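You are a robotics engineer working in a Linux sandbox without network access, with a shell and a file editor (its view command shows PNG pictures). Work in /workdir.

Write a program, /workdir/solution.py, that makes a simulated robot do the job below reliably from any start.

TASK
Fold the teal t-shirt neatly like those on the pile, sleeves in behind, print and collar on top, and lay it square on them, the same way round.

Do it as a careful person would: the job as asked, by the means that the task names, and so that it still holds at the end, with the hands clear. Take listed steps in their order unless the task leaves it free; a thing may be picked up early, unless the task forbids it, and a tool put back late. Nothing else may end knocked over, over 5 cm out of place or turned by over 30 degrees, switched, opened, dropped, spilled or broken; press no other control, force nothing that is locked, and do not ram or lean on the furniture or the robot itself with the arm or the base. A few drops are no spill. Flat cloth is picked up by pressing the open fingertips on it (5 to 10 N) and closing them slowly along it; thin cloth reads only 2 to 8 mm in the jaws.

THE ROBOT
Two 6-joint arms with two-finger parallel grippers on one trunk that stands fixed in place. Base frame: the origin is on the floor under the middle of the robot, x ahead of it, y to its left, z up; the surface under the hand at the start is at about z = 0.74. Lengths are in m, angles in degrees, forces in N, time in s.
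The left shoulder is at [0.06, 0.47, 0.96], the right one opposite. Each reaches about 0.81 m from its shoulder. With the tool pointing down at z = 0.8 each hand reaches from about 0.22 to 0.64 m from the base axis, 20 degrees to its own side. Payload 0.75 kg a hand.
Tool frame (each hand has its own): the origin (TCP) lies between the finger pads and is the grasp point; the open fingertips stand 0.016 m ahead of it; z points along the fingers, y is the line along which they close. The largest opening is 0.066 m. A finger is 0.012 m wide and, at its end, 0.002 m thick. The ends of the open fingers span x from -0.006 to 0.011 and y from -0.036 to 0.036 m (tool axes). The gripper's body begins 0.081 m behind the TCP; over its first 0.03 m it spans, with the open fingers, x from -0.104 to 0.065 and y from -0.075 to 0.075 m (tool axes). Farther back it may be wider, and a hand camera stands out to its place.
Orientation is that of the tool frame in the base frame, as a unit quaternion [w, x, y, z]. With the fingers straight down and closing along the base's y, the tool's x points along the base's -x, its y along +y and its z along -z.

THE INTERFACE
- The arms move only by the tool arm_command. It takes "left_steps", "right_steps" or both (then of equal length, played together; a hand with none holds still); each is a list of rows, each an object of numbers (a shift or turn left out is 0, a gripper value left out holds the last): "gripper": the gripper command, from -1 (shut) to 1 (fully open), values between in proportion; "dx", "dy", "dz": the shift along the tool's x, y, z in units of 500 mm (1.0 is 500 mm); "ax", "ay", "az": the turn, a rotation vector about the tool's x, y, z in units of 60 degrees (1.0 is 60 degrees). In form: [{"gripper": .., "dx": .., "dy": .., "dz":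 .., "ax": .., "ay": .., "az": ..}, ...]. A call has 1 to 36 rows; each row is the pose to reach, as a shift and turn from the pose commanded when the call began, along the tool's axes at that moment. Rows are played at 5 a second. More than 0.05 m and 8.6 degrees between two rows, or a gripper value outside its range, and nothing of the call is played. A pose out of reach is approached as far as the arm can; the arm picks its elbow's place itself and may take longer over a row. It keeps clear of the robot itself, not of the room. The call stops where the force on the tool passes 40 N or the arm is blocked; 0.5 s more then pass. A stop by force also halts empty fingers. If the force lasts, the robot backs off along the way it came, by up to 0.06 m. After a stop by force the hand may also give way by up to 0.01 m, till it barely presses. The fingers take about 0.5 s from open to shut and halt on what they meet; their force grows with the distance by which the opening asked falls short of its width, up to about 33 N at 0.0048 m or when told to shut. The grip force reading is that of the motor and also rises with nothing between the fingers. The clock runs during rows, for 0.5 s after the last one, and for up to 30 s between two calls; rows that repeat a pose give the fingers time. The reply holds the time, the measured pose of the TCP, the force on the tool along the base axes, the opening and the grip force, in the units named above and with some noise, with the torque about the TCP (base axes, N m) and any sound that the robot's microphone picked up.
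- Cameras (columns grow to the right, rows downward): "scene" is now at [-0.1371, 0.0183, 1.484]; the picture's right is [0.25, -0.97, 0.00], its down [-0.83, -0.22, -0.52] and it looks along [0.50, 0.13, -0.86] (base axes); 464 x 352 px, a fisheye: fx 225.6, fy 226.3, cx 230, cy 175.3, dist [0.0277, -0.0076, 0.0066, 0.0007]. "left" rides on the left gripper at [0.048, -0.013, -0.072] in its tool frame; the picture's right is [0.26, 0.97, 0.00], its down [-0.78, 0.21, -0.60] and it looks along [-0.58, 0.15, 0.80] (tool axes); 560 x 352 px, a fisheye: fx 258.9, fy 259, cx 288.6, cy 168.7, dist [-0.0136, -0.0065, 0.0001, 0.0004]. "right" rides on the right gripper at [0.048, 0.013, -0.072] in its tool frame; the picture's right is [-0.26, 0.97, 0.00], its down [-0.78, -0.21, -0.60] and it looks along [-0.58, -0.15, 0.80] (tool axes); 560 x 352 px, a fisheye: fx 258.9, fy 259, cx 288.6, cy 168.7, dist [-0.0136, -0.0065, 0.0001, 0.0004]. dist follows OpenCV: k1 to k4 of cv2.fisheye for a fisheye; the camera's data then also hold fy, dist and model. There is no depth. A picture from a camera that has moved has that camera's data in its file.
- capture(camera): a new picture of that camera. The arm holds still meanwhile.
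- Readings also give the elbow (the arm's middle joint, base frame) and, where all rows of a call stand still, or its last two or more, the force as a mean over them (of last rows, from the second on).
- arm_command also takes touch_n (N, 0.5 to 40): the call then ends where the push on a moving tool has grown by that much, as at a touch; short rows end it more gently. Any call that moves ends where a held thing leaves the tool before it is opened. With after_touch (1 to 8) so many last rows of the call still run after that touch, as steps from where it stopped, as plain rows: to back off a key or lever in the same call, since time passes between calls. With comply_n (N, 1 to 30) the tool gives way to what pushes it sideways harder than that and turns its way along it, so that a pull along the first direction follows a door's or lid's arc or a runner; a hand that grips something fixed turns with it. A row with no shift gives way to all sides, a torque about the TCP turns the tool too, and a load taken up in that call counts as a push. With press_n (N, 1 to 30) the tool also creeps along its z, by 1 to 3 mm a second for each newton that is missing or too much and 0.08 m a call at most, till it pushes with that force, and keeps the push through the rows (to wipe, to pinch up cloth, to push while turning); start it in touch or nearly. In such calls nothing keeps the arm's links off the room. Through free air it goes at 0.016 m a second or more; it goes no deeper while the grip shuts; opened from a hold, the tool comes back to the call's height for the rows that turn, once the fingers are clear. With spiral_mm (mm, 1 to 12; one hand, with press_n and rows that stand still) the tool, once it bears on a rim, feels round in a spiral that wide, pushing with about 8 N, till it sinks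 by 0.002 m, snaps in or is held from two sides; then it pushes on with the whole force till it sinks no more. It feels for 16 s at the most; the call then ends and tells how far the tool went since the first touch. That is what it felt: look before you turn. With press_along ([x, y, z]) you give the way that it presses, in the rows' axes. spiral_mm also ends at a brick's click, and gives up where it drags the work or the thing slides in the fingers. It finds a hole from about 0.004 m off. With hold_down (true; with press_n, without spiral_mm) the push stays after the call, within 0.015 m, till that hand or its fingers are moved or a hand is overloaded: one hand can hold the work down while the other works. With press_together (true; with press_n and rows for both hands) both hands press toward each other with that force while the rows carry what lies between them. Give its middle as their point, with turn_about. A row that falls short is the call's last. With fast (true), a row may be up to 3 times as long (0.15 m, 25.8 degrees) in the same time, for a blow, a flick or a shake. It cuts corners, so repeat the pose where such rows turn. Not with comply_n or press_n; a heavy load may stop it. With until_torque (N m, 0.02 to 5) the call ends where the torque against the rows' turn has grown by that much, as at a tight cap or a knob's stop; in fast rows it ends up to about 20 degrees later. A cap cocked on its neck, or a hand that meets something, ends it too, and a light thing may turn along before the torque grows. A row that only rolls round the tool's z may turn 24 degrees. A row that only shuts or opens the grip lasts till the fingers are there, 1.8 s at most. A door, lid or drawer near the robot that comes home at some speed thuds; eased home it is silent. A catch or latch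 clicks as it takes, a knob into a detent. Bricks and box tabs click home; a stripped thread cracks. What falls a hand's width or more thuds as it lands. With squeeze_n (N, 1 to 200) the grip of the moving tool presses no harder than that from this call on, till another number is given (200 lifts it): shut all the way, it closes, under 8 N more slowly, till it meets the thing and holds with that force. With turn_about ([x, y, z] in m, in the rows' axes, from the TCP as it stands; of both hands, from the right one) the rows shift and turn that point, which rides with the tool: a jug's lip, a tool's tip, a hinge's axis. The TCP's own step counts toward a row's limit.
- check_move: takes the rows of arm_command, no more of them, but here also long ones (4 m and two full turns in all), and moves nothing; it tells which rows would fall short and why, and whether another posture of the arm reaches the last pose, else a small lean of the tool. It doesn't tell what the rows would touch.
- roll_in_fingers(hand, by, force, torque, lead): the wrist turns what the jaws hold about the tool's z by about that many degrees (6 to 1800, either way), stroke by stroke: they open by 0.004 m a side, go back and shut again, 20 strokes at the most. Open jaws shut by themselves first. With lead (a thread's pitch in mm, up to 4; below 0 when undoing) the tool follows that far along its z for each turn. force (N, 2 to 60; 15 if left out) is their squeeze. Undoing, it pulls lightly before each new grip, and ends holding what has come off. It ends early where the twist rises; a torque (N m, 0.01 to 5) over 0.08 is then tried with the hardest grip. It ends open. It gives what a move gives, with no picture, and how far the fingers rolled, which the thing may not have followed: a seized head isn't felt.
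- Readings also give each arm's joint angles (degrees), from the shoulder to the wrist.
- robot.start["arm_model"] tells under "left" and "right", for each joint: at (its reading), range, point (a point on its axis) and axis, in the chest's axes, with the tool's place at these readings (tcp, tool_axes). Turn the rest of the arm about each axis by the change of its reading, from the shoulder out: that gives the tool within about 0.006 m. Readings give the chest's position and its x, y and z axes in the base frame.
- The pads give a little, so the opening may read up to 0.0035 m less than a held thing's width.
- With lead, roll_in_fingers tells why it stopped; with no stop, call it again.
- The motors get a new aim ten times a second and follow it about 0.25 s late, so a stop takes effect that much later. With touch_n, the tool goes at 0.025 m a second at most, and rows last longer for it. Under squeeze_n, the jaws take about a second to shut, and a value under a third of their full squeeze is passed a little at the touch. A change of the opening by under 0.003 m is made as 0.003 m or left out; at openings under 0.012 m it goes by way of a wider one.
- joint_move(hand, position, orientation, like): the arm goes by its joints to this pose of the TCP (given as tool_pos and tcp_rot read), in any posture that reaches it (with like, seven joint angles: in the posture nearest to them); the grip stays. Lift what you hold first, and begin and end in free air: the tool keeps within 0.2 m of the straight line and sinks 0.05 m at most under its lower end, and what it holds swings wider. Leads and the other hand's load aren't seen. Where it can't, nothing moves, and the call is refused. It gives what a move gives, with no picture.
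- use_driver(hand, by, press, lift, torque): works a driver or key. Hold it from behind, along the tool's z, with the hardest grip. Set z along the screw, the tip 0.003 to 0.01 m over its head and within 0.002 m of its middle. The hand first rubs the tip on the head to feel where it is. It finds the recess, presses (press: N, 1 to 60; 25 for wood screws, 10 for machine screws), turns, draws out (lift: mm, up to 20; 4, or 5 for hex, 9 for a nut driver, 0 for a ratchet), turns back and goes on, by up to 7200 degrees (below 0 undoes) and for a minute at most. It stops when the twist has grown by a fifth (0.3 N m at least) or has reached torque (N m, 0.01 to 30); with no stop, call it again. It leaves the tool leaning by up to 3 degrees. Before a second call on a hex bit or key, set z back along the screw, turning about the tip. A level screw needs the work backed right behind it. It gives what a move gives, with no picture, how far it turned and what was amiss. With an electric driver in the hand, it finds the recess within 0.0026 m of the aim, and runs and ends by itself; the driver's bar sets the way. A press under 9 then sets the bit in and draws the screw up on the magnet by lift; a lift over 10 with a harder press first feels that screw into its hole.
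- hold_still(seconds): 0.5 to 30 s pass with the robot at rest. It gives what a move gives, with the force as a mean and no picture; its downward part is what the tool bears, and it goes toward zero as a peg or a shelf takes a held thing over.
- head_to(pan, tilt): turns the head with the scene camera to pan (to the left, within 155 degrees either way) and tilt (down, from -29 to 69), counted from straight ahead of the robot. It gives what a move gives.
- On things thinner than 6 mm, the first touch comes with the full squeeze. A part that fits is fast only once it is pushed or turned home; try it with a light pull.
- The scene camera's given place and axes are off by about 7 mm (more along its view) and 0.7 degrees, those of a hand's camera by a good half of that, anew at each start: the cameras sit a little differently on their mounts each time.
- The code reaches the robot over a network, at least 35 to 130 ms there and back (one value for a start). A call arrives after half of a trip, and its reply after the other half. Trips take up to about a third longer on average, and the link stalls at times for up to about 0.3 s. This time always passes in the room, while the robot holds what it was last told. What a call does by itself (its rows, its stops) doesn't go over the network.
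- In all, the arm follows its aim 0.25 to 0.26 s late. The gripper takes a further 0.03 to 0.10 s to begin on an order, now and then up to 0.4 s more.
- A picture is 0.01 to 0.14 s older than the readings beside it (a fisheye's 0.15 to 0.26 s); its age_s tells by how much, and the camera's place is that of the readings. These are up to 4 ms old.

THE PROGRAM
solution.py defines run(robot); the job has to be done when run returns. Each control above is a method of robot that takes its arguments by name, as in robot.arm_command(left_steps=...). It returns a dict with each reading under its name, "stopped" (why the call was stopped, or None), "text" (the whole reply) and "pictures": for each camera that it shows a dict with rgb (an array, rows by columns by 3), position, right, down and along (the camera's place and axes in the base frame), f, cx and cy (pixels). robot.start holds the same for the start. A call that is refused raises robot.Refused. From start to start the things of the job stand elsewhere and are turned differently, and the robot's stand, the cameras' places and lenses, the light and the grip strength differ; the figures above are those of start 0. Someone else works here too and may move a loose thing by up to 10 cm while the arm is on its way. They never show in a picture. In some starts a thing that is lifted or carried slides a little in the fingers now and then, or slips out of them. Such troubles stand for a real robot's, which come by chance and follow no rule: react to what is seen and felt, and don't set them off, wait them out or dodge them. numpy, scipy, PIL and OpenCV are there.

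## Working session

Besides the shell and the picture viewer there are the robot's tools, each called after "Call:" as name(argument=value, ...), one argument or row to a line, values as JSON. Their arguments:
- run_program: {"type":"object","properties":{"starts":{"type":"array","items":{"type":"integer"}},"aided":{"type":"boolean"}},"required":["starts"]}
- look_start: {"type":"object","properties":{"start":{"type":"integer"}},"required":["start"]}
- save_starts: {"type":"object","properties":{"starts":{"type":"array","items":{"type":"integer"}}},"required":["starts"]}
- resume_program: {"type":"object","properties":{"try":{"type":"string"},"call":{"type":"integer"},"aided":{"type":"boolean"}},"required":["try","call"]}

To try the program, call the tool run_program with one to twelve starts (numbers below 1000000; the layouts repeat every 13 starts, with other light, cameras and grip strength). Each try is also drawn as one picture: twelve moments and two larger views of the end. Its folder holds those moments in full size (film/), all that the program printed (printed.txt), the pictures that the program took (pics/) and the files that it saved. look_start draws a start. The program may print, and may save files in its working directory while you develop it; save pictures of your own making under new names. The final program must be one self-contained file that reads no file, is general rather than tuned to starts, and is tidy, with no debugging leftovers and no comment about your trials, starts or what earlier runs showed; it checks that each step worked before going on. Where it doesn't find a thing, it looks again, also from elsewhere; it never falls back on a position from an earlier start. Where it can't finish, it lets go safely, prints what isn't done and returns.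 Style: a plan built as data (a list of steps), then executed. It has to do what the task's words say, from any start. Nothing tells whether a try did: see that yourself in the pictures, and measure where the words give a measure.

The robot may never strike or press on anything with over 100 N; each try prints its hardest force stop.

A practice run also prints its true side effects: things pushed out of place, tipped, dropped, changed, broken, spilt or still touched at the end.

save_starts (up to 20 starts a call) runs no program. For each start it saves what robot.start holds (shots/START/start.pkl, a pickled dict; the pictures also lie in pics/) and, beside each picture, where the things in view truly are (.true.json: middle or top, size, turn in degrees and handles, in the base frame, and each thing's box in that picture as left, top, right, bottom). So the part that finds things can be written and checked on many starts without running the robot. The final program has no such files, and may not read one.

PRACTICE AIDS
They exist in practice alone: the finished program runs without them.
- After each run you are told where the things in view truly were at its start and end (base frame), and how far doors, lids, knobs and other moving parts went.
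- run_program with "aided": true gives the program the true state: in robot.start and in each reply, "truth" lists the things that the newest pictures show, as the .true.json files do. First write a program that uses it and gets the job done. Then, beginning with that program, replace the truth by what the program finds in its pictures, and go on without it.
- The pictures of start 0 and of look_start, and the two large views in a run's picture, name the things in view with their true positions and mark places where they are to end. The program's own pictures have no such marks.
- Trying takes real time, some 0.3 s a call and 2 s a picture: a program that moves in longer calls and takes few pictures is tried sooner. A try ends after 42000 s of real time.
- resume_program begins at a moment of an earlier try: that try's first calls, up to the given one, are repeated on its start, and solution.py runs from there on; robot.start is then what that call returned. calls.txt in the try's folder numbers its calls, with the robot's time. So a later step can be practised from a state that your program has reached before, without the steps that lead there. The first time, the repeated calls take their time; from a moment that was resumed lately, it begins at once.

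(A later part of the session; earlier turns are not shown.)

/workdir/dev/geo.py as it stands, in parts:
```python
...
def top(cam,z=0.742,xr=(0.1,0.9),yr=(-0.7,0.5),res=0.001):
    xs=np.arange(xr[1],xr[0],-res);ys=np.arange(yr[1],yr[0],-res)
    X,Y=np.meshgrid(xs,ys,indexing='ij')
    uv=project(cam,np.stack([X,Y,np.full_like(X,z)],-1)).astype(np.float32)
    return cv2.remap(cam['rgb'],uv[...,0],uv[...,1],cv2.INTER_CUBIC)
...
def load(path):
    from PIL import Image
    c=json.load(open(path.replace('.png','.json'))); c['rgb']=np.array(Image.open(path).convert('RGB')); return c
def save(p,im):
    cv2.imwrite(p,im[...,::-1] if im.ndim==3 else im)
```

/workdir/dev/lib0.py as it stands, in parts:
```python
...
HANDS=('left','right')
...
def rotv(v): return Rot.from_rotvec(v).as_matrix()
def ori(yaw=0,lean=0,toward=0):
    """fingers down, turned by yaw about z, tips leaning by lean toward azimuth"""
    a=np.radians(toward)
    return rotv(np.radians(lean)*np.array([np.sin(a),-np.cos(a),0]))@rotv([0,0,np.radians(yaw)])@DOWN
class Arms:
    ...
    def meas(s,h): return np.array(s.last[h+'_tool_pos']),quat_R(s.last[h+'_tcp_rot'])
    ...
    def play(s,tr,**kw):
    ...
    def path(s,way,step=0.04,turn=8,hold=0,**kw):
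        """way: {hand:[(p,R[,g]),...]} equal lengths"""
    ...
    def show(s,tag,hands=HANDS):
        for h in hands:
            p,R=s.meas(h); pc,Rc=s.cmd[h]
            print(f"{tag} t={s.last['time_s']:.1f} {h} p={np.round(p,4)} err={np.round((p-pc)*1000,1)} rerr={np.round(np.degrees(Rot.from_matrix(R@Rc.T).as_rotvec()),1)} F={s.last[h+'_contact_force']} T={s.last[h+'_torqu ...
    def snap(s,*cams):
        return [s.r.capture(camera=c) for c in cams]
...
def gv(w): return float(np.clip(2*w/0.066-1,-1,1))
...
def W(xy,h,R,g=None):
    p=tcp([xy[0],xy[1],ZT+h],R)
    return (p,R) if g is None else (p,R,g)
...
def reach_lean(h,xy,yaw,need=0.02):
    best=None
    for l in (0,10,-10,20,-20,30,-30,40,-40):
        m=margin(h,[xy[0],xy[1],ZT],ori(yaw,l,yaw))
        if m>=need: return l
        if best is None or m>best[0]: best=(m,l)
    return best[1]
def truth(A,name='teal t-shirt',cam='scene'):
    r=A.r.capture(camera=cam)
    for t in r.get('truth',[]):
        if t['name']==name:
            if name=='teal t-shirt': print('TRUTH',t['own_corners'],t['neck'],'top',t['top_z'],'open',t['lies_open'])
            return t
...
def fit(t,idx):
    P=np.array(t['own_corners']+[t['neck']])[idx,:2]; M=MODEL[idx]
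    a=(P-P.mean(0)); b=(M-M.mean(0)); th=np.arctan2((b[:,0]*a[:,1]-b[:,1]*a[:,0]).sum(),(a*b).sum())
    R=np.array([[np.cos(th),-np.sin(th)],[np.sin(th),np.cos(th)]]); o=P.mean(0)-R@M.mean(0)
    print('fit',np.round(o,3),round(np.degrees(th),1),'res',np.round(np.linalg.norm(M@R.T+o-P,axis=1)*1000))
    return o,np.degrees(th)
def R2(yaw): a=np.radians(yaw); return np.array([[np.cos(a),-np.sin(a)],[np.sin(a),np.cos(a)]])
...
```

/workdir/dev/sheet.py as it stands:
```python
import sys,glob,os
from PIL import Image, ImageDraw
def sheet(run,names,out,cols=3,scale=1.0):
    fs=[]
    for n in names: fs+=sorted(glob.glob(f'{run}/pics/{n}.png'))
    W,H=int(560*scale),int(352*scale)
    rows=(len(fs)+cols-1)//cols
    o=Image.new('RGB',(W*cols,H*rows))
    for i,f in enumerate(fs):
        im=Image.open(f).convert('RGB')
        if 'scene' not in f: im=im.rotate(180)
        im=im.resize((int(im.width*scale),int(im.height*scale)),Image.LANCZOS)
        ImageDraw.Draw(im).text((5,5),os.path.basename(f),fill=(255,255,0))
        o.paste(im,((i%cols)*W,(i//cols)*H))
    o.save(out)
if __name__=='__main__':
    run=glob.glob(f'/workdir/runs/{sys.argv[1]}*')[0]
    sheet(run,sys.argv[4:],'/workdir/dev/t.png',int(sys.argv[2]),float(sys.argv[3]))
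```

Call:
run_program(
  starts=[0,5,12],
  aided=true,
)

```text
start 0: the program ran to its end; ended at 58 s after 49 calls; force stops 0; side effects: none; picture: runs/003_start0/film.png
truly, at the start (base frame, m): teal t-shirt middle [0.423, 0.035, 0.742], its own corners (two of the hem, then the upper outer ends) [[0.192, 0.142, 0.742], [0.252, -0.153, 0.742], [0.567, -0.171, 0.743], [0.476, 0.281, 0.743]], the middle of its top edge [0.599, 0.071, 0.742], 100% lying open; folded teal t-shirt middle [0.344, -0.401, 0.791], turned -78.0 degrees; folded teal t-shirt middle [0.343, -0.392, 0.77], turned -76.0 degrees; folded teal t-shirt middle [0.34, -0.399, 0.75], turned -79.0 degrees
truly, at the end (base frame, m): teal t-shirt middle [0.426, 0.051, 0.749], its own corners (two of the hem, then the upper outer ends) [[0.37, -0.139, 0.742], [0.467, -0.154, 0.742], [0.423, 0.165, 0.741], [0.451, 0.139, 0.745]], the middle of its top edge [0.439, 0.223, 0.742], 53% lying open; folded teal t-shirt middle [0.344, -0.401, 0.791], turned -78.0 degrees; folded teal t-shirt middle [0.343, -0.392, 0.77], turned -76.0 degrees; folded teal t-shirt middle [0.34, -0.399, 0.75], turned -79.0 degrees
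] F=[-3.9, -4.0, 8.6] T=[-0.16, 0.07, -0.1] w=0.0048 g=3.8
top t=37.3 left p=[0.3718 0.1882 0.8869] err=[ -0.3   2.7 -14.6] rerr=[ 1.1  1.2 -0. ] F=[11.3, -6.6, -2.9] T=[-0.03, -0.22, -0.06] w=0.0033 g=33.4
top t=37.3 right p=[ 0.3528 -0.1154  0.8945] err=[ 4.5 -0.8 -7. ] rerr=[-0.1  0.1 -0.2] F=[12.4, 10.1, -2.4] T=[0.0, -0.24, 0.03] w=0.003 g=33.5
TRUTH [[0.259, -0.129, 0.742], [0.35, -0.144, 0.858], [0.387, 0.162, 0.764], [0.217, 0.17, 0.741]] [0.378, 0.229, 0.792] top 0.899 open 0.37
down t=40.9 left p=[0.4989 0.1783 0.7598] err=[-2.4  3.1 -6.1] rerr=[ 0.4  1.4 -0.2] F=[9.9, -6.0, 4.3] T=[-0.02, 0.25, -0.1] w=0.0033 g=32.8
down t=40.9 right p=[ 0.4779 -0.1247  0.7619] err=[ 0.4  0.1 -4. ] rerr=[0.2 0.9 0.1] F=[12.1, 8.3, -1.7] T=[0.04, 0.16, 0.11] w=0.003 g=33.4
TRUTH [[0.26, -0.128, 0.742], [0.467, -0.152, 0.742], [0.424, 0.166, 0.741], [0.218, 0.172, 0.741]] [0.45, 0.218, 0.742] top 0.771 open 0.75
fit [ 0.406 -0.157] 82.8 res [11.  4.  8.]
press t=46.8 left p=[0.3605 0.1854 0.7577] err=[ 1.8  1.3 11.7] rerr=[-0.1 -0.1 -0.2] F=[-9.0, 9.9, 30.2] T=[0.47, 0.74, -0.16] w=0.05 g=1.6
press t=46.8 right p=[ 0.3271 -0.1048  0.7572] err=[ 5.5  3.8 11.2] rerr=[ 0.7 -0.6  0. ] F=[-1.8, -5.4, 12.2] T=[-0.23, -0.1, -0.02] w=0.0496 g=0.0
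STOP stopped in row 2 (left hand): the held thing left the tool; the commanded pose is now the measured one
shut t=48.4 left p=[0.3613 0.183  0.7585] err=[0. 0. 0.] rerr=[0. 0. 0.] F=[-0.5, 1.1, 2.0] T=[0.01, 0.11, -0.03] w=0.034 g=0.2
shut t=48.4 right p=[ 0.3282 -0.1038  0.7571] err=[0. 0. 0.] rerr=[0. 0. 0.] F=[-3.8, -5.5, 2.3] T=[0.03, -0.1, 0.01] w=0.0329 g=0.0
top t=51.2 left p=[0.4846 0.1708 0.8776] err=[ -6.7   0.5 -13.9] rerr=[ 0.8  1.7 -0.3] F=[0.3, 0.0, -5.1] T=[0.13, 0.21, -0.01] w=0.0041 g=33.4
top t=51.2 right p=[ 0.4459 -0.1294  0.878 ] err=[ -7.5  -1.1 -13.5] rerr=[-0.6  1.4  0.3] F=[-0.6, 0.4, -5.3] T=[-0.05, 0.11, 0.0] w=0.0022 g=32.9
TRUTH [[0.448, -0.157, 0.822], [0.468, -0.154, 0.742], [0.423, 0.165, 0.742], [0.453, 0.14, 0.75]] [0.494, 0.217, 0.799] top 0.88 open 0.23
down t=55.1 left p=[0.3729 0.1853 0.7688] err=[ 4.3 -0.5  3.8] rerr=[-0.5 -0.7  0.3] F=[1.1, 0.4, 3.7] T=[-0.05, 0.05, 0.06] w=0.0041 g=33.1
down t=55.1 right p=[ 0.3361 -0.1083  0.7719] err=[5.4 4.5 6.9] rerr=[ 1.  -0.7 -0. ] F=[2.0, 2.3, 3.7] T=[-0.19, 0.02, 0.13] w=0.0022 g=33.2
TRUTH [[0.37, -0.139, 0.742], [0.467, -0.154, 0.742], [0.423, 0.165, 0.741], [0.451, 0.139, 0.745]] [0.439, 0.223, 0.742] top 0.773 open 0.53
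wall 976.8180558681488

start 5: the program ran to its end; ended at 65 s after 49 calls; force stops 0; side effects: none; picture: runs/003_start5/film.png
truly, at the start (base frame, m): teal t-shirt middle [0.484, 0.015, 0.742], its own corners (two of the hem, then the upper outer ends) [[0.344, 0.227, 0.742], [0.24, -0.056, 0.743], [0.5, -0.236, 0.743], [0.658, 0.197, 0.743]], the middle of its top edge [0.654, -0.047, 0.742], 100% lying open; folded teal t-shirt middle [0.38, -0.409, 0.791], turned -60.0 degrees; folded teal t-shirt middle [0.376, -0.408, 0.77], turned -59.0 degrees; folded teal t-shirt middle [0.375, -0.414, 0.75], turned -61.0 degrees
truly, at the end (base frame, m): teal t-shirt middle [0.465, 0.044, 0.75], its own corners (two of the hem, then the upper outer ends) [[0.384, -0.138, 0.742], [0.539, -0.147, 0.743], [0.46, 0.148, 0.741], [0.491, 0.146, 0.745]], the middle of its top edge [0.506, 0.21, 0.75], 48% lying open; folded teal t-shirt middle [0.38, -0.409, 0.791], turned -60.0 degrees; folded teal t-shirt middle [0.376, -0.408, 0.77], turned -59.0 degrees; folded teal t-shirt middle [0.375, -0.414, 0.75], turned -61.0 degrees
ht p=[ 0.5229 -0.1193  0.7578] err=[ 3.7  6.6 11.8] rerr=[ 0.7 -0.8  0.3] F=[-9.4, -7.1, 9.0] T=[-0.02, -0.07, -0.07] w=0.0043 g=11.9
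top t=38.7 left p=[0.4063 0.187  0.8851] err=[  1.4   2.7 -16.4] rerr=[ 1.1  1.4 -0.2] F=[13.7, -8.6, -2.8] T=[-0.05, -0.18, -0.14] w=0.0031 g=31.9
top t=38.7 right p=[ 0.3801 -0.117   0.8918] err=[ 3.7 -1.7 -9.7] rerr=[-0.7  0.4  0.1] F=[11.3, 9.0, -2.5] T=[0.03, -0.15, 0.08] w=0.0043 g=11.5
TRUTH [[0.308, -0.139, 0.742], [0.388, -0.131, 0.855], [0.421, 0.153, 0.764], [0.268, 0.176, 0.742]] [0.386, 0.219, 0.817] top 0.902 open 0.33
down t=42.2 left p=[0.5293 0.174  0.7572] err=[-4.7  2.  -8.7] rerr=[0.2 1.5 0.2] F=[13.0, -8.0, 4.7] T=[0.04, 0.25, -0.02] w=0.0031 g=31.6
down t=42.2 right p=[ 0.5058 -0.1281  0.7589] err=[ 0.4 -0.5 -7. ] rerr=[-0.4  1.   0. ] F=[16.1, 12.1, -3.3] T=[0.02, 0.12, 0.1] w=0.0043 g=11.0
TRUTH [[0.305, -0.134, 0.742], [0.531, -0.144, 0.742], [0.459, 0.15, 0.741], [0.28, 0.184, 0.742]] [0.519, 0.203, 0.742] top 0.772 open 0.69
fit [ 0.447 -0.166] 78.6 res [6. 5. 9.]
press t=48.2 left p=[0.4274 0.1764 0.7573] err=[ 3.2 -0.8 11.3] rerr=[-0.5 -0.7 -0.1] F=[-10.0, 7.5, 24.2] T=[0.21, -0.3, 0.1] w=0.0651 g=0.2
press t=48.2 right p=[ 0.3702 -0.1102  0.7578] err=[ 4.1  1.8 11.8] rerr=[ 0.3 -0.7  0.2] F=[-3.9, -5.8, 14.0] T=[-0.16, 0.5, 0.17] w=0.0657 g=0.9
shut t=56.1 left p=[0.4308 0.1742 0.7574] err=[ 6.6 -3.  11.4] rerr=[-0.9 -1.   0.2] F=[-4.5, 3.3, 20.5] T=[0.08, -0.15, 0.01] w=0.0047 g=32.3
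shut t=56.1 right p=[ 0.3698 -0.1062  0.7576] err=[ 3.7  5.8 11.6] rerr=[ 0.9 -0.9  0.2] F=[-6.1, -6.2, 12.5] T=[0.03, -0.08, 0.14] w=0.0043 g=11.5
top t=58.9 left p=[0.548  0.1548 0.8701] err=[ -7.5   0.8 -21.4] rerr=[ 1.6  2.1 -0.6] F=[-5.5, 3.4, -3.0] T=[0.05, 0.13, -0.09] w=0.0047 g=32.1
top t=58.9 right p=[ 0.4906 -0.1402  0.8766] err=[ -5.6   1.  -14.9] rerr=[-1.2  1.4  0.5] F=[1.0, 2.1, -5.3] T=[-0.01, 0.11, 0.02] w=0.0043 g=11.1
TRUTH [[0.479, -0.166, 0.832], [0.539, -0.147, 0.743], [0.46, 0.147, 0.743], [0.5, 0.144, 0.758]] [0.549, 0.202, 0.799] top 0.888 open 0.22
down t=62.4 left p=[0.4357 0.1801 0.7619] err=[ 1.5  1.8 -3.1] rerr=[ 0.2  0.  -0.1] F=[2.6, -1.6, 5.0] T=[0.09, 0.06, -0.05] w=0.0047 g=31.5
down t=62.4 right p=[ 0.3804 -0.1141  0.7706] err=[5.5 2.7 5.6] rerr=[ 0.2 -0.7 -0.1] F=[0.7, 0.6, 2.9] T=[-0.14, -0.02, 0.13] w=0.0043 g=11.2
TRUTH [[0.384, -0.138, 0.742], [0.539, -0.147, 0.743], [0.46, 0.148, 0.741], [0.491, 0.146, 0.745]] [0.506, 0.21, 0.75] top 0.775 open 0.48
wall 1189.7235543727875

start 12: the program ran to its end; ended at 56 s after 49 calls; force stops 0; side effects: none; picture: runs/003_start12/film.png
truly, at the start (base frame, m): teal t-shirt middle [0.401, 0.07, 0.742], its own corners (two of the hem, then the upper outer ends) [[0.198, 0.224, 0.742], [0.194, -0.077, 0.742], [0.498, -0.162, 0.743], [0.505, 0.298, 0.743]], the middle of its top edge [0.581, 0.067, 0.742], 100% lying open; folded teal t-shirt middle [0.337, -0.327, 0.791], turned -72.0 degrees; folded teal t-shirt middle [0.335, -0.318, 0.77], turned -71.0 degrees; folded teal t-shirt middle [0.332, -0.326, 0.75], turned -73.0 degrees
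truly, at the end (base frame, m): teal t-shirt middle [0.42, 0.042, 0.749], its own corners (two of the hem, then the upper outer ends) [[0.392, -0.16, 0.742], [0.516, -0.143, 0.741], [0.377, 0.137, 0.741], [0.42, 0.148, 0.745]], the middle of its top edge [0.417, 0.217, 0.759], 52% lying open; folded teal t-shirt middle [0.337, -0.327, 0.791], turned -72.0 degrees; folded teal t-shirt middle [0.335, -0.318, 0.77], turned -71.0 degrees; folded teal t-shirt middle [0.332, -0.326, 0.75], turned -73.0 degrees
hut t=28.0 right p=[ 0.5074 -0.1232  0.758 ] err=[ 5.4  2.  12. ] rerr=[ 1.1 -0.9 -0.2] F=[3.3, 2.3, 9.2] T=[-0.21, 0.16, 0.1] w=0.0059 g=5.4
top t=30.9 left p=[0.349  0.1704 0.8877] err=[  1.3   3.2 -13.8] rerr=[ 1.1  1.  -0.1] F=[11.3, -6.7, -3.4] T=[-0.05, -0.23, -0.07] w=0.0032 g=33.2
top t=30.9 right p=[ 0.3606 -0.1343  0.8963] err=[ 1.6 -0.7 -5.2] rerr=[-0.   0.3  0.1] F=[11.5, 9.8, -2.8] T=[0.07, -0.19, 0.07] w=0.0034 g=33.1
TRUTH [[0.295, -0.16, 0.742], [0.363, -0.16, 0.86], [0.369, 0.139, 0.754], [0.203, 0.129, 0.741]] [0.347, 0.217, 0.797] top 0.907 open 0.33
down t=34.4 left p=[0.4778 0.1722 0.7626] err=[ 0.6  0.1 -3.3] rerr=[ 0.1  1.  -0.2] F=[0.5, -1.3, 5.0] T=[-0.02, 0.16, -0.07] w=0.0032 g=33.0
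down t=34.4 right p=[ 0.4862 -0.1299  0.7596] err=[-2.4 -1.2 -6.3] rerr=[0.3 1.4 0.1] F=[13.9, 9.8, -1.6] T=[0.04, 0.14, 0.06] w=0.0034 g=32.7
TRUTH [[0.295, -0.16, 0.742], [0.514, -0.14, 0.742], [0.38, 0.14, 0.741], [0.203, 0.129, 0.741]] [0.404, 0.216, 0.759] top 0.769 open 0.71
fit [ 0.445 -0.158] 94.4 res [10. 11. 15.]
press t=40.0 left p=[0.3308 0.1651 0.7592] err=[ 1.3 -1.3 13.2] rerr=[-0.7 -0.4 -0.3] F=[-7.5, 9.6, 34.5] T=[0.3, 0.72, -0.16] w=0.0399 g=1.4
press t=40.0 right p=[ 0.3567 -0.1229  0.7581] err=[ 4.5  4.9 12.1] rerr=[ 1.  -0.8  0. ] F=[0.2, -0.8, 14.5] T=[-0.33, 0.28, -0.04] w=0.0401 g=0.1
shut t=46.9 left p=[0.3301 0.1601 0.7585] err=[ 0.6 -6.3 12.5] rerr=[-0.9 -0.6 -0.3] F=[-6.4, 5.6, 26.7] T=[-0.03, -0.04, -0.04] w=0.0074 g=3.9
shut t=46.9 right p=[ 0.3568 -0.1219  0.7579] err=[ 4.6  5.9 11.9] rerr=[ 1.3 -0.9  0. ] F=[-0.1, -0.4, 11.4] T=[-0.16, 0.11, 0.01] w=0.0072 g=3.3
top t=49.7 left p=[0.4547 0.1839 0.8724] err=[ -7.4   4.3 -19.1] rerr=[ 1.9  2.1 -0.4] F=[0.2, 0.2, -4.8] T=[-0.13, 0.1, -0.1] w=0.003 g=29.5
top t=49.7 right p=[ 0.4772 -0.1206  0.8798] err=[ -8.1  -0.1 -11.7] rerr=[-0.6  1.6  0.4] F=[-0.7, 0.0, -5.7] T=[0.07, 0.05, 0.09] w=0.003 g=28.8
TRUTH [[0.472, -0.153, 0.821], [0.516, -0.142, 0.741], [0.377, 0.137, 0.741], [0.419, 0.149, 0.756]] [0.452, 0.22, 0.772] top 0.877 open 0.24
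down t=53.0 left p=[0.3403 0.173  0.7629] err=[ 1.5  2.9 -2.1] rerr=[0.4 0.2 0.3] F=[1.5, -0.6, 4.6] T=[0.2, -0.02, -0.13] w=0.0032 g=28.8
down t=53.0 right p=[ 0.3664 -0.1285  0.7715] err=[4.4 1.5 6.5] rerr=[ 0.5 -0.4  0. ] F=[2.9, 0.7, 3.0] T=[-0.12, 0.06, 0.07] w=0.003 g=28.1
TRUTH [[0.392, -0.16, 0.742], [0.516, -0.143, 0.741], [0.377, 0.137, 0.741], [0.42, 0.148, 0.745]] [0.417, 0.217, 0.759] top 0.772 open 0.52
wall 918.6371412277222
```

```bash
cd /workdir; ls runs
```

```text
002_start12
003_start0
003_start12
003_start5
```

```bash
cd /workdir; cat > dev/tops.py <<'E'
import sys,glob,os
from geo import *
# usage: tops.py runprefix cols res [names]  -> rectified scene pictures
runs=sorted(glob.glob(f'/workdir/runs/{sys.argv[1]}*')); cols=int(sys.argv[2]); res=float(sys.argv[3])
xr=tuple(map(float,os.environ.get('XR','0.15,0.72').split(','))); yr=tuple(map(float,os.environ.get('YR','-0.28,0.34').split(','))); z=float(os.environ.get('Z',0.745))
ims=[]
for r in runs:
    fs=sorted(glob.glob(r+'/pics/*_scene.png'))
    if len(sys.argv)>4: fs=[fs[int(i)] for i in sys.argv[4:] if -len(fs)<=int(i)<len(fs)]
    for f in fs:
        im=top(load(f),z,xr,yr,res)
        im=np.clip(im.astype(float)*float(os.environ.get('G',1.25)),0,255).astype(np.uint8)
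        for x in np.arange(0,1,0.1):
            for y in np.arange(-0.7,0.6,0.1): cv2.circle(im,(int((yr[1]-y)/res),int((xr[1]-x)/res)),1,(255,0,0),-1)
        cv2.putText(im,os.path.basename(r)+' '+os.path.basename(f)[:3],(3,14),0,0.5,(255,255,0)); ims.append(im)
while len(ims)%cols: ims.append(ims[0]*0)
save('/workdir/dev/t.png',np.vstack([np.hstack(ims[i:i+cols]) for i in range(0,len(ims),cols)]))
E
cd dev; python3 tops.py 003 5 0.0018 2 3 4 5 7; cat ../runs/003_start0/calls.txt | tr '\n' ';'; head -22 ../runs/003_start0/printed.txt | cut -c1-220
```

```text
1 1.4 s head_to;2 1.4 s capture;3 3.0 s arm_command;4 4.6 s arm_command;5 7.8 s arm_command;6 7.9 s capture;7 8.0 s capture;8 12.4 s arm_command;9 12.5 s capture;10 14.2 s arm_command;11 14.3 s capture;12 14.4 s capture;13 17.8 s joint_move;14 18.9 s hold_still;15 19.0 s capture;16 20.4 s arm_command;17 22.5 s arm_command;18 34.3 s arm_command;19 37.3 s arm_command;20 37.4 s capture;21 37.5 s capture;22 37.5 s capture;23 39.3 s arm_command;24 39.4 s capture;25 39.5 s capture;26 40.9 s arm_command;27 41.0 s capture;28 41.1 s capture;29 43.3 s arm_command;30 43.4 s capture;31 43.5 s capture;32 43.6 s capture;33 45.2 s arm_command;34 46.8 s arm_command;35 48.4 s arm_command;36 51.2 s arm_command;37 51.3 s capture;38 51.4 s capture;39 51.5 s capture;40 53.3 s arm_command;41 53.4 s capture;42 53.5 s capture;43 55.1 s arm_command;44 55.2 s capture;45 55.3 s capture;46 57.7 s arm_command;47 57.8 s capture;48 57.9 s capture;49 58.0 s capture;TRUTH [[0.192, 0.142, 0.742], [0.252, -0.153, 0.742], [0.567, -0.171, 0.743], [0.476, 0.281, 0.743]] [0.599, 0.071, 0.742] top 0.749 open 1.0
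fit [ 0.222 -0.006] 11.4 res [0. 0. 1. 0. 0.]
variant 0
{'left': 0, 'right': 0} {'left': 0, 'right': 20}
press t=4.6 left p=[0.4793 0.1666 0.7584] err=[ 4.4 -1.5 12.4] rerr=[-0.5 -0.7 -0.2] F=[-9.9, 7.1, 12.3] T=[-0.13, 0.18, -0.06] w=0.0396 g=0.1
press t=4.6 right p=[ 0.3472 -0.0806  0.7561] err=[ 5.2  2.6 10.1] rerr=[ 1.  -0.6 -0.4] F=[0.7, -0.9, 9.7] T=[-0.31, 0.13, -0.06] w=0.0403 g=0.2
shut t=7.8 left p=[0.48   0.1618 0.7585] err=[ 5.1 -6.3 12.5] rerr=[-1.1 -1.3 -0.3] F=[0.9, -2.5, 11.6] T=[0.14, 0.25, -0.12] w=0.0033 g=33.2
shut t=7.8 right p=[ 0.3465 -0.0792  0.756 ] err=[ 4.5  4.  10. ] rerr=[ 1.  -0.5 -0.1] F=[-5.0, -9.0, 9.3] T=[0.04, -0.05, 0.02] w=0.0033 g=33.3
turned t=12.4 left p=[0.302  0.1328 0.7667] err=[ 2.   5.3 -3.3] rerr=[ 0.5 -0.  -0.3] F=[-0.7, 4.5, -1.8] T=[-0.11, -0.1, -0.16] w=0.0033 g=33.2
turned t=12.4 right p=[ 0.513  -0.0527  0.7696] err=[-7.   5.4 -0.3] rerr=[0.  0.4 0.3] F=[-18.0, -12.2, 3.5] T=[-0.04, -0.06, -0.12] w=0.0033 g=33.0
TRUTH [[0.262, -0.124, 0.742], [0.542, -0.155, 0.742], [0.637, 0.124, 0.742], [0.219, 0.162, 0.741]] [0.414, 0.221, 0.742] top 0.771 open 0.92
jm t=18.9 left p=[0.4438 0.2802 0.873 ] err=[-6.2  0.2 -7. ] rerr=[ 0.5  1.  -0. ] F=[-7.9, 2.7, 0.0] T=[0.02, -0.16, 0.07] w=0.0403 g=0.1
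jm t=18.9 right p=[ 0.5158 -0.0566  0.8633] err=[ -4.2   1.5 -14.6] rerr=[-0.6  1.4  0.3] F=[-0.4, -1.6, -4.0] T=[0.14, -0.02, 0.08] w=0.0403 g=0.0
TRUTH [[0.261, -0.126, 0.742], [0.542, -0.154, 0.742], [0.637, 0.124, 0.742], [0.216, 0.163, 0.741]] [0.416, 0.221, 0.742] top 0.765 open 0.93
fit [ 0.399 -0.153] 85.5 res [20. 13. 18. 24. 16.]
press t=22.5 left p=[0.5172 0.1723 0.758 ] err=[ 2.5  1.2 12. ] rerr=[-0.2 -0.5 -0.1] F=[-5.0, 4.2, 21.4] T=[0.3, 0.82, -0.08] w=0.0503 g=1.3
press t=22.5 right p=[ 0.496  -0.1213  0.7579] err=[ 4.7  1.6 11.9] rerr=[ 0.9 -0.4 -0.2] F=[-5.2, -5.8, 8.9] T=[-0.09, 0.02, 0.0] w=0.05 g=0.0
shut t=34.3 left p=[0.5185 0.169  0.7581] err=[ 3.8 -2.1 12.1] rerr=[-0.6 -0.9 -0.2] F=[-3.9, 4.1, 17.7] T=[0.02, 0.04, 0.0] w=0.0033 g=33.0
shut t=34.3 right p=[ 0.4968 -0.1213  0.7568] err=[ 5.5  1.6 10.8] rerr=[ 0.8 -0.7 -0.2] F=[-3.9, -4.0, 8.6] T=[-0.16, 0.07, -0.1] w=0.0048 g=3.8
top t=37.3 left p=[0.3718 0.1882 0.8869] err=[ -0.3   2.7 -14.6] rerr=[ 1.1  1.2 -0. ] F=[11.3, -6.6, -2.9] T=[-0.03, -0.22, -0.06] w=0.0033 g=33.4
top t=37.3 right p=[ 0.3528 -0.1154  0.8945] err=[ 4.5 -0.8 -7. ] rerr=[-0.1  0.1 -0.2] F=[12.4, 10.1, -2.4] T=[0.0, -0.24, 0.03] w=0.003 g=33.5
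TRUTH [[0.259, -0.129, 0.742], [0.35, -0.144, 0.858], [0.387, 0.162, 0.764], [0.217, 0.17, 0.741]] [0.378, 0.229, 0.792] top 0.899 open 0.37
```

View /workdir/dev/t.png

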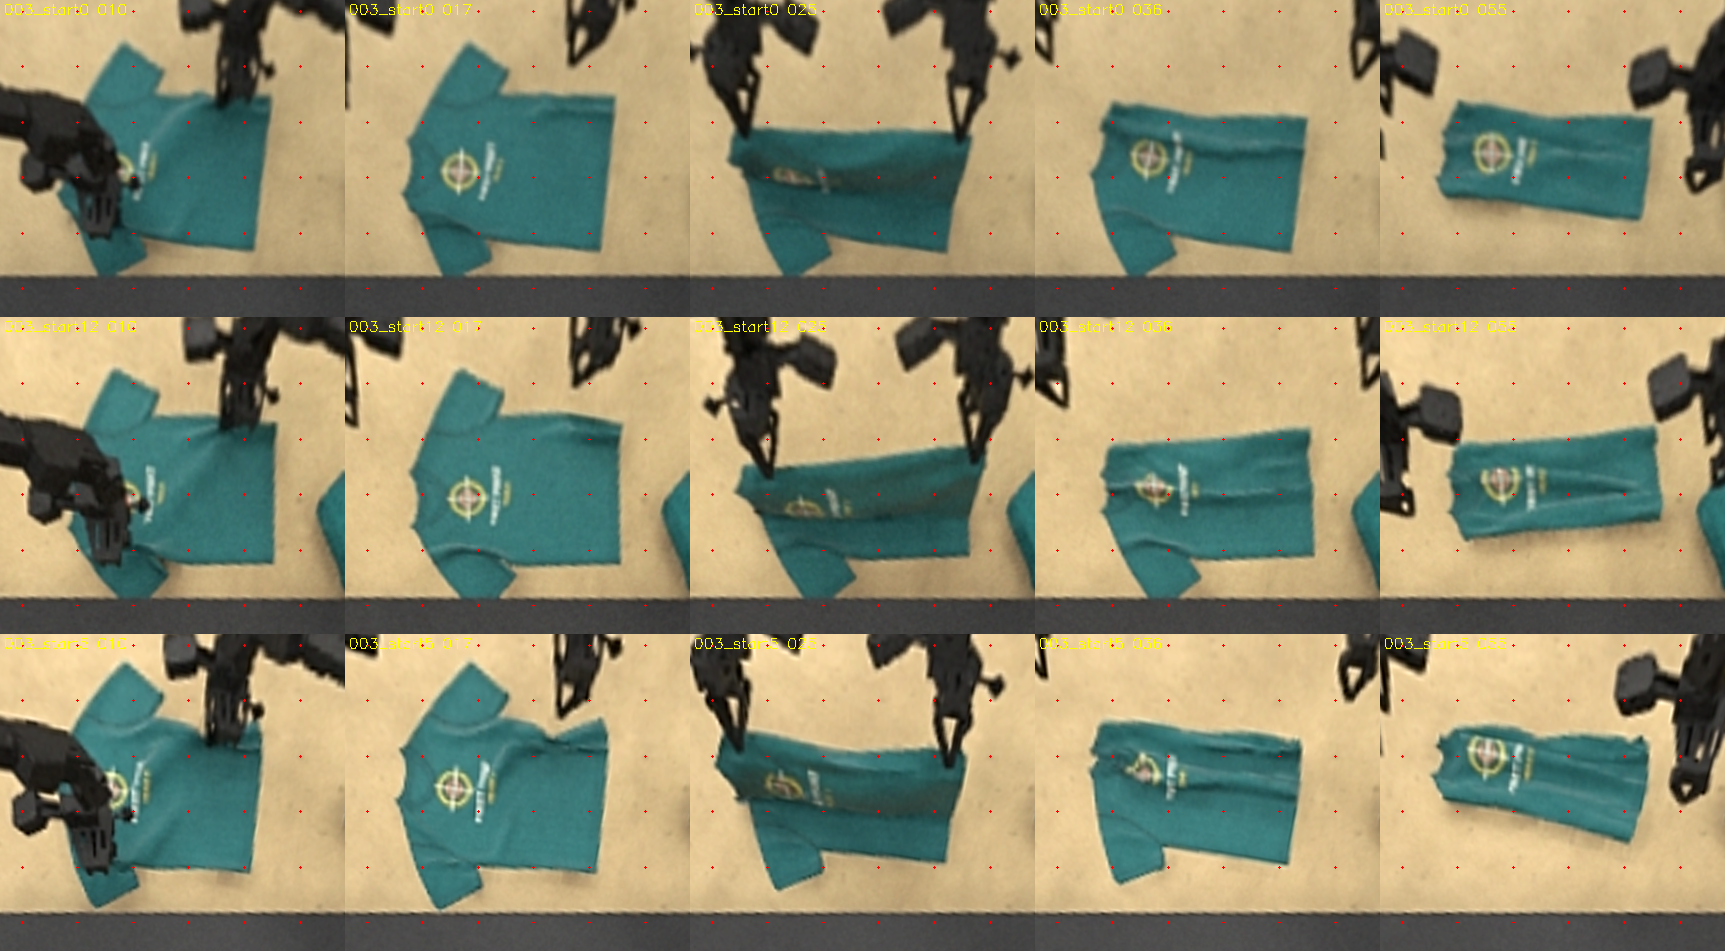

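```bash
cd /workdir; ls runs/003_start0/pics/*.png | xargs -n1 basename | tr '\n' ' '; python3 dev/sheet.py 003_start0 4 0.8 02[3-9]_left 02[3-9]_right 03*_left 03*_right 04*_left 04*_right 05*_left 05*_right
```

```text
000_left.png 000_right.png 000_scene.png 002_scene.png 007_left.png 008_right.png 010_scene.png 012_left.png 013_right.png 017_scene.png 023_left.png 024_right.png 025_scene.png 027_left.png 028_right.png 030_left.png 031_right.png 034_left.png 035_right.png 036_scene.png 042_left.png 043_right.png 044_scene.png 046_left.png 047_right.png 049_left.png 050_right.png 053_left.png 054_right.png 055_scene.png 
```

View /workdir/dev/t.png

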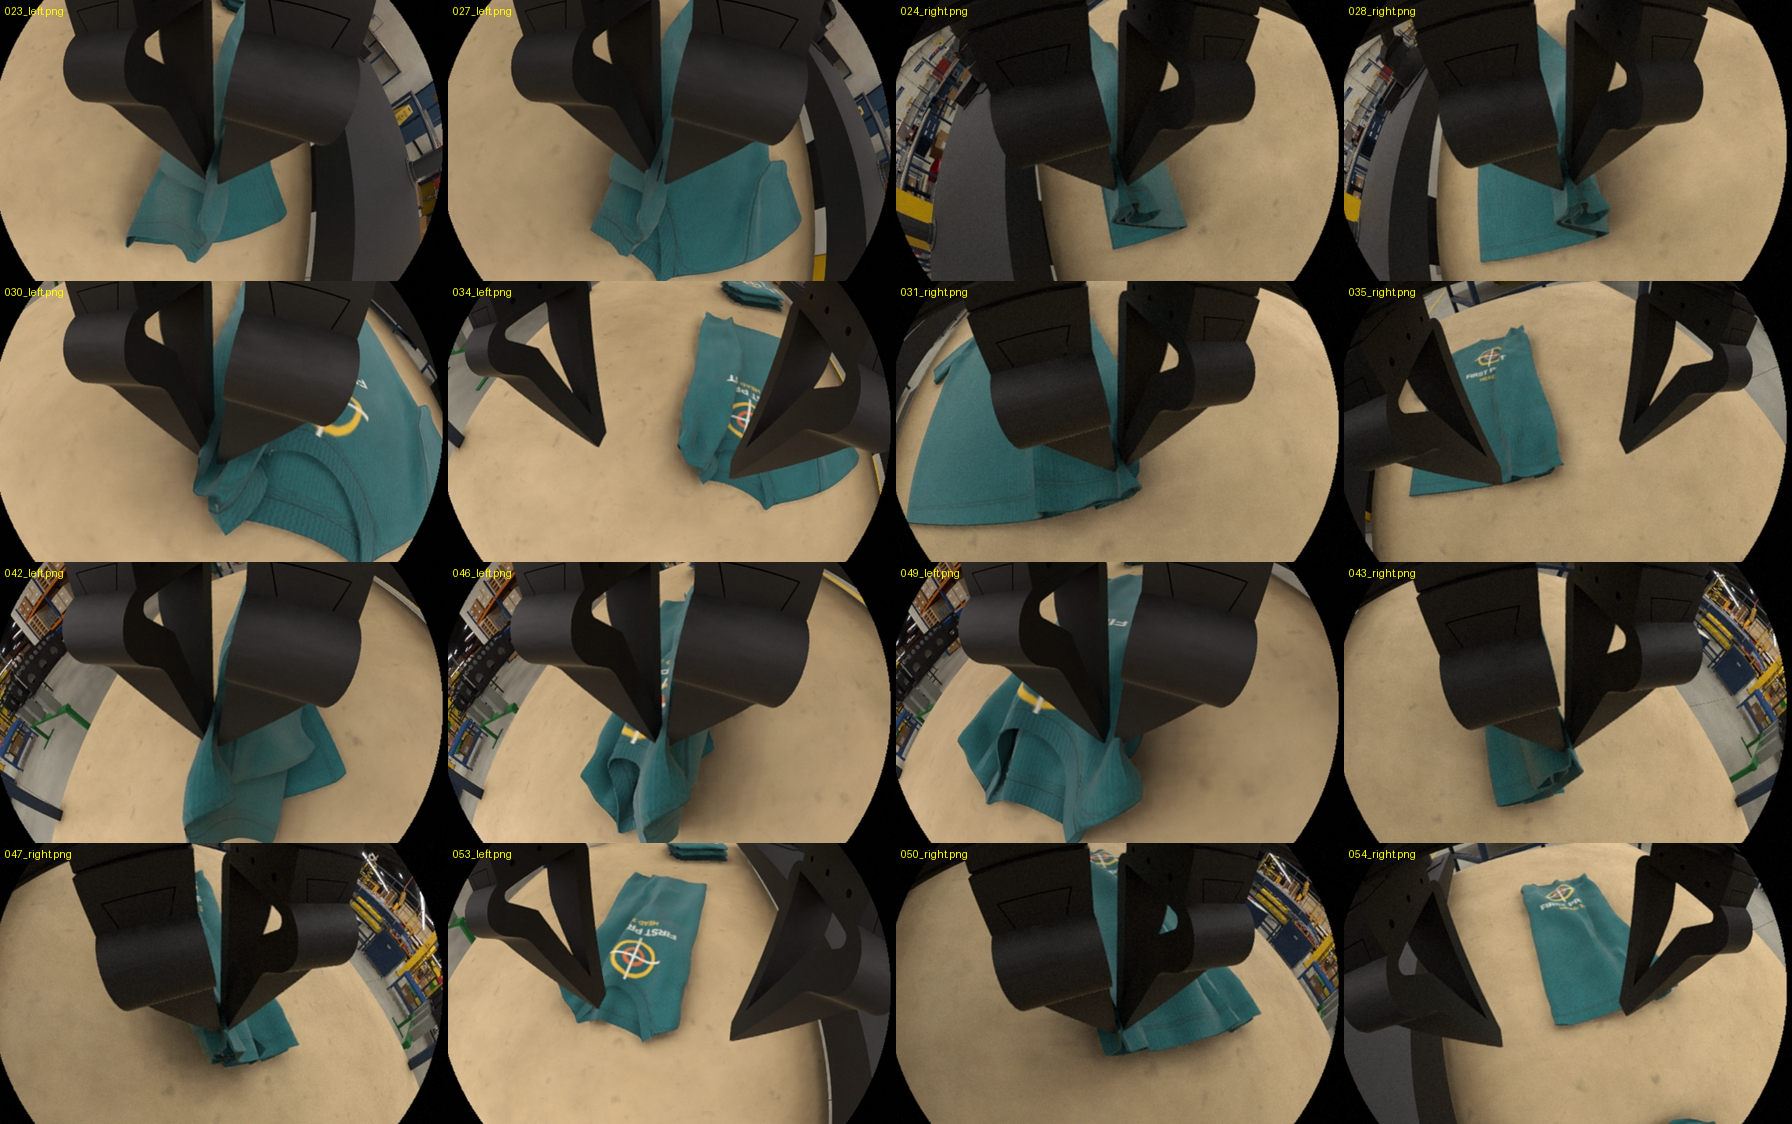

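```bash
cd /workdir
cat >> dev/lib0.py <<'E'
_print=print
def print(*a):
    with open('log.txt','a') as f: _print(*a,file=f)
def tilt(R,deg,vec):
    v=np.array([vec[0],vec[1],0.]); v/=np.linalg.norm(v)
    return rotv(np.radians(deg)*np.array([v[1],-v[0],0]))@R
LAY=[(0.423,0.035),(0.453,0.061),(0.423,0.016),(0.474,-0.041),(0.495,-0.087),(0.484,0.015),(0.426,-0.061),(0.441,-0.047),(0.433,-0.077),(0.433,-0.076),(0.428,0.04),(0.502,-0.089),(0.401,0.07)]
def layout(t): return int(np.argmin([np.hypot(t['centre'][0]-a,t['centre'][1]-b) for a,b in LAY]))
def pinch(A,tg,w,depth=0.009,base=0.0,n=3,close=True):
    A.path({h:[W(xy,base+0.05,R,gv(w)),W(xy,base+0.012,R)] for h,(xy,R) in tg.items()},step=0.048,turn=8.4)
    cor={h:np.clip((A.cmd[h][0]-A.meas(h)[0])[:2],-0.008,0.008) for h in tg}
    tg={h:(xy+cor[h],R) for h,(xy,R) in tg.items()}
    A.path({h:[W(xy,base,R),W(xy,base-depth,R)] for h,(xy,R) in tg.items()},step=0.02); A.show('press',tg)
    if close:
        A.play({h:[W(xy,base-depth,R,gv(w*(1-(i+1)/n))) for i in range(n)] for h,(xy,R) in tg.items()}); A.show('shut',tg)
E
cat > dev/e3.py <<'E'
def fold_under(A,o,yaw,side,w,H,S,lean_top,lean_end,over,n):
    R=R2(yaw); d=R@np.array([0,side]); u=R@np.array([1.,0])
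    P={'left':o+R@[0.335,0.09*side],'right':o+R@[0.035,0.09*side]}
    L={h:reach_lean(h,P[h]+d*max(over,0)*(side<0),yaw,0.01) for h in HANDS}; print('lean',L)
    B={h:ori(yaw,L[h],yaw) for h in HANDS}
    pinch(A,{h:(P[h],B[h]) for h in HANDS},w,n=n)
    T={'left':u*0.002,'right':-u*0.002}
    A.path({h:[W(P[h]+T[h]-d*0.01,0.03,B[h]),W(P[h]+T[h]-d*S,H+0.012,tilt(B[h],lean_top,-d))] for h in HANDS},step=0.03); A.show('top')
    A.snap('right'); truth(A)
    A.path({h:[W(P[h]+T[h]+d*(-S+(S+over)*0.5),H*0.62,tilt(B[h],lean_top,-d)),W(P[h]+T[h]+d*over,0.01,tilt(B[h],lean_end,-d))] for h in HANDS},step=0.025); A.show('down')
    A.snap('right')
    E={h:tilt(B[h],lean_end,-d) for h in HANDS}
    A.path({h:[W(P[h]+d*over,0.01,E[h],gv(0.018)),W(P[h]+d*(over+0.01),0.05,E[h]),W(P[h]+(u*0.08 if h=='left' else -u*0.05),0.14,B[h],gv(w))] for h in HANDS},step=0.04)
    A.snap('right')
def run(robot):
    A=Arms(robot); t0=time.time()
    robot.head_to(pan=-10,tilt=52)
    t=truth(A); o,yaw=fit(t,[0,1,2,3,4]); k=layout(t)
    #        turn   w1    S    H    o1   o2  lean  n   w3   beyond
    V={0:('open',0.04,0.14,0.14,0.06,0.04,35,3,0.066,0.05),
       1:('shut',0.04,0.15,0.14,0.03,0.015,40,3,0.045,0.05),
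       2:('pinch',0.04,0.12,0.14,0.08,0.06,25,3,0.066,0.02),
       3:('open',0.03,0.14,0.14,0.06,0.04,35,3,0.045,0.08),
       4:('open',0.05,0.14,0.14,0.06,0.03,35,2,0.066,0.08),
       7:('shut',0.03,0.14,0.13,0.06,0.02,40,2,0.055,0.02),
       10:('spread',0.04,0.14,0.15,0.06,0.04,20,1,0.055,0.05),
       11:('open',0.04,0.14,0.13,0.07,0.03,35,3,0.035,0.05)}[k]
    print('variant',k,V)
    mode,w1,S,H,o1,o2,lt,n,w3,beyond=V
    G={'left':np.array([0.26,0.125]),'right':np.array([0.10,-0.09])}; C=np.array([0.195,0])
    c0=o+R2(yaw)@C; c1=np.array([0.40+o1,0.02])
    def at(h,c,y,e=0): return c+R2(y)@((G[h]-C)*(1+e))
    L0={h:reach_lean(h,at(h,c0,yaw),yaw,0.01) for h in HANDS}; L1={h:reach_lean(h,at(h,c1,90),90,0.01) for h in HANDS}; print(L0,L1)
    w0={'open':0.04,'shut':0.004,'pinch':0.022,'spread':0.03}[mode]; grip=mode in('pinch','spread')
    pinch(A,{h:(at(h,c0,yaw),ori(yaw,L0[h],yaw)) for h in HANDS},w0,close=grip,n=2,depth=0.009 if grip else 0.007)
    way={h:[] for h in HANDS}
    for s in np.linspace(0,1,19):
        y=yaw+(90-yaw)*s; c=c0+(c1-c0)*s+np.sin(np.pi*s)*np.array([0.02,0.04])
        for h in HANDS: way[h].append(W(at(h,c,y,0.03*s),0.012 if grip else -0.005,ori(y,L0[h]+(L1[h]-L0[h])*s,y)))
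    A.path(way); A.show('turned')
    hh={'pinch':0.008,'spread':-0.006}.get(mode,-0.005)
    A.path({h:[W(at(h,c1,90,0.03),hh,ori(90,L1[h],90)),W(at(h,c1,90,0.03),hh,ori(90,L1[h],90),gv(w0+0.004*grip)),W(at(h,c1,90,0.03),0.06,ori(90,L1[h],90)),W([0.38,0.27 if h=='left' else -0.2],0.14,ori(90))] for h in HANDS},step=0.045)
    A.snap('right')
    t=truth(A); o,yaw=fit(t,[0,1,2,3,4])
    fold_under(A,o,yaw,1,w1,H,S,lt,20,o1,n)
    t=truth(A); o,yaw=fit(t,[1,2,4])
    fold_under(A,o,yaw,-1,w1,H-0.005,S,lt,0,o2,n)
    t=truth(A)
    c=np.array(t['own_corners'])[:,:2]; hem=(c[0]+c[1])/2; u=np.array(t['neck'][:2])-hem; u/=np.linalg.norm(u); yaw=np.degrees(np.arctan2(u[1],u[0]))
    P=np.array(t['neck'][:2])-u*0.2; L=reach_lean('right',P,yaw-90,0.01); print('mid',P,yaw,L)
    pile=[x for x in robot.capture(camera='right').get('truth',[])+robot.capture(camera='scene').get('truth',[])+robot.start.get('truth',[]) if x['name'].startswith('folded') and x['centre'][2]>0.78][0]
    pc=np.array(pile['centre'][:2]); py=pile['yaw']+90; pu=R2(py)[:,0]
    B=ori(yaw-90,L,yaw-90)
    A.path({'left':[W([0.33,0.27],0.16,ori(0))],'right':[W(P,0.1,B,gv(w3))]},step=0.048,turn=8.4)
    pinch(A,{'right':(P,B)},w3,n=3)
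    A.path({'left':[W([0.25,0.2],0.15,ori(-40,25,-40))],'right':[W(P,0.27,B)]},step=0.025); A.show('hang')
    A.snap('left','right'); truth(A)
    E=ori(py-90,L,py-90); s0=pc+pu*(0.1+beyond); s1=pc-pu*0.09
    A.path({'left':[W([0.36,0.0],0.13,ori(-80,35,-80))]*2,'right':[W(s0,0.28,E),W(s0,0.06+0.16,E)]},step=0.03,turn=6); A.show('over')
    A.snap('left'); truth(A)
    A.path({'right':[W((s0+s1)/2,0.06+0.10,tilt(E,20,pu))]},step=0.02); A.snap('left')
    A.path({'right':[W(s1,0.06+0.02,tilt(E,20,pu))]},step=0.02); A.show('laid'); A.snap('left','right'); truth(A)
    A.path({'right':[W(s1,0.06+0.02,tilt(E,20,pu),gv(0.02)),W(s1-pu*0.01,0.06+0.07,tilt(E,20,pu)),W(pc-pu*0.08,0.25,ori(py),1.)]},step=0.04); A.snap('left','right')
    A.path({'right':[W(pc+[0.2,0],0.3,ori(py))]},step=0.048); truth(A)
    _print('wall',round(time.time()-t0))
E
cat dev/lib0.py dev/e3.py > solution.py; python3 -c "import ast;ast.parse(open('solution.py').read())"
```

```text
(no output)
```

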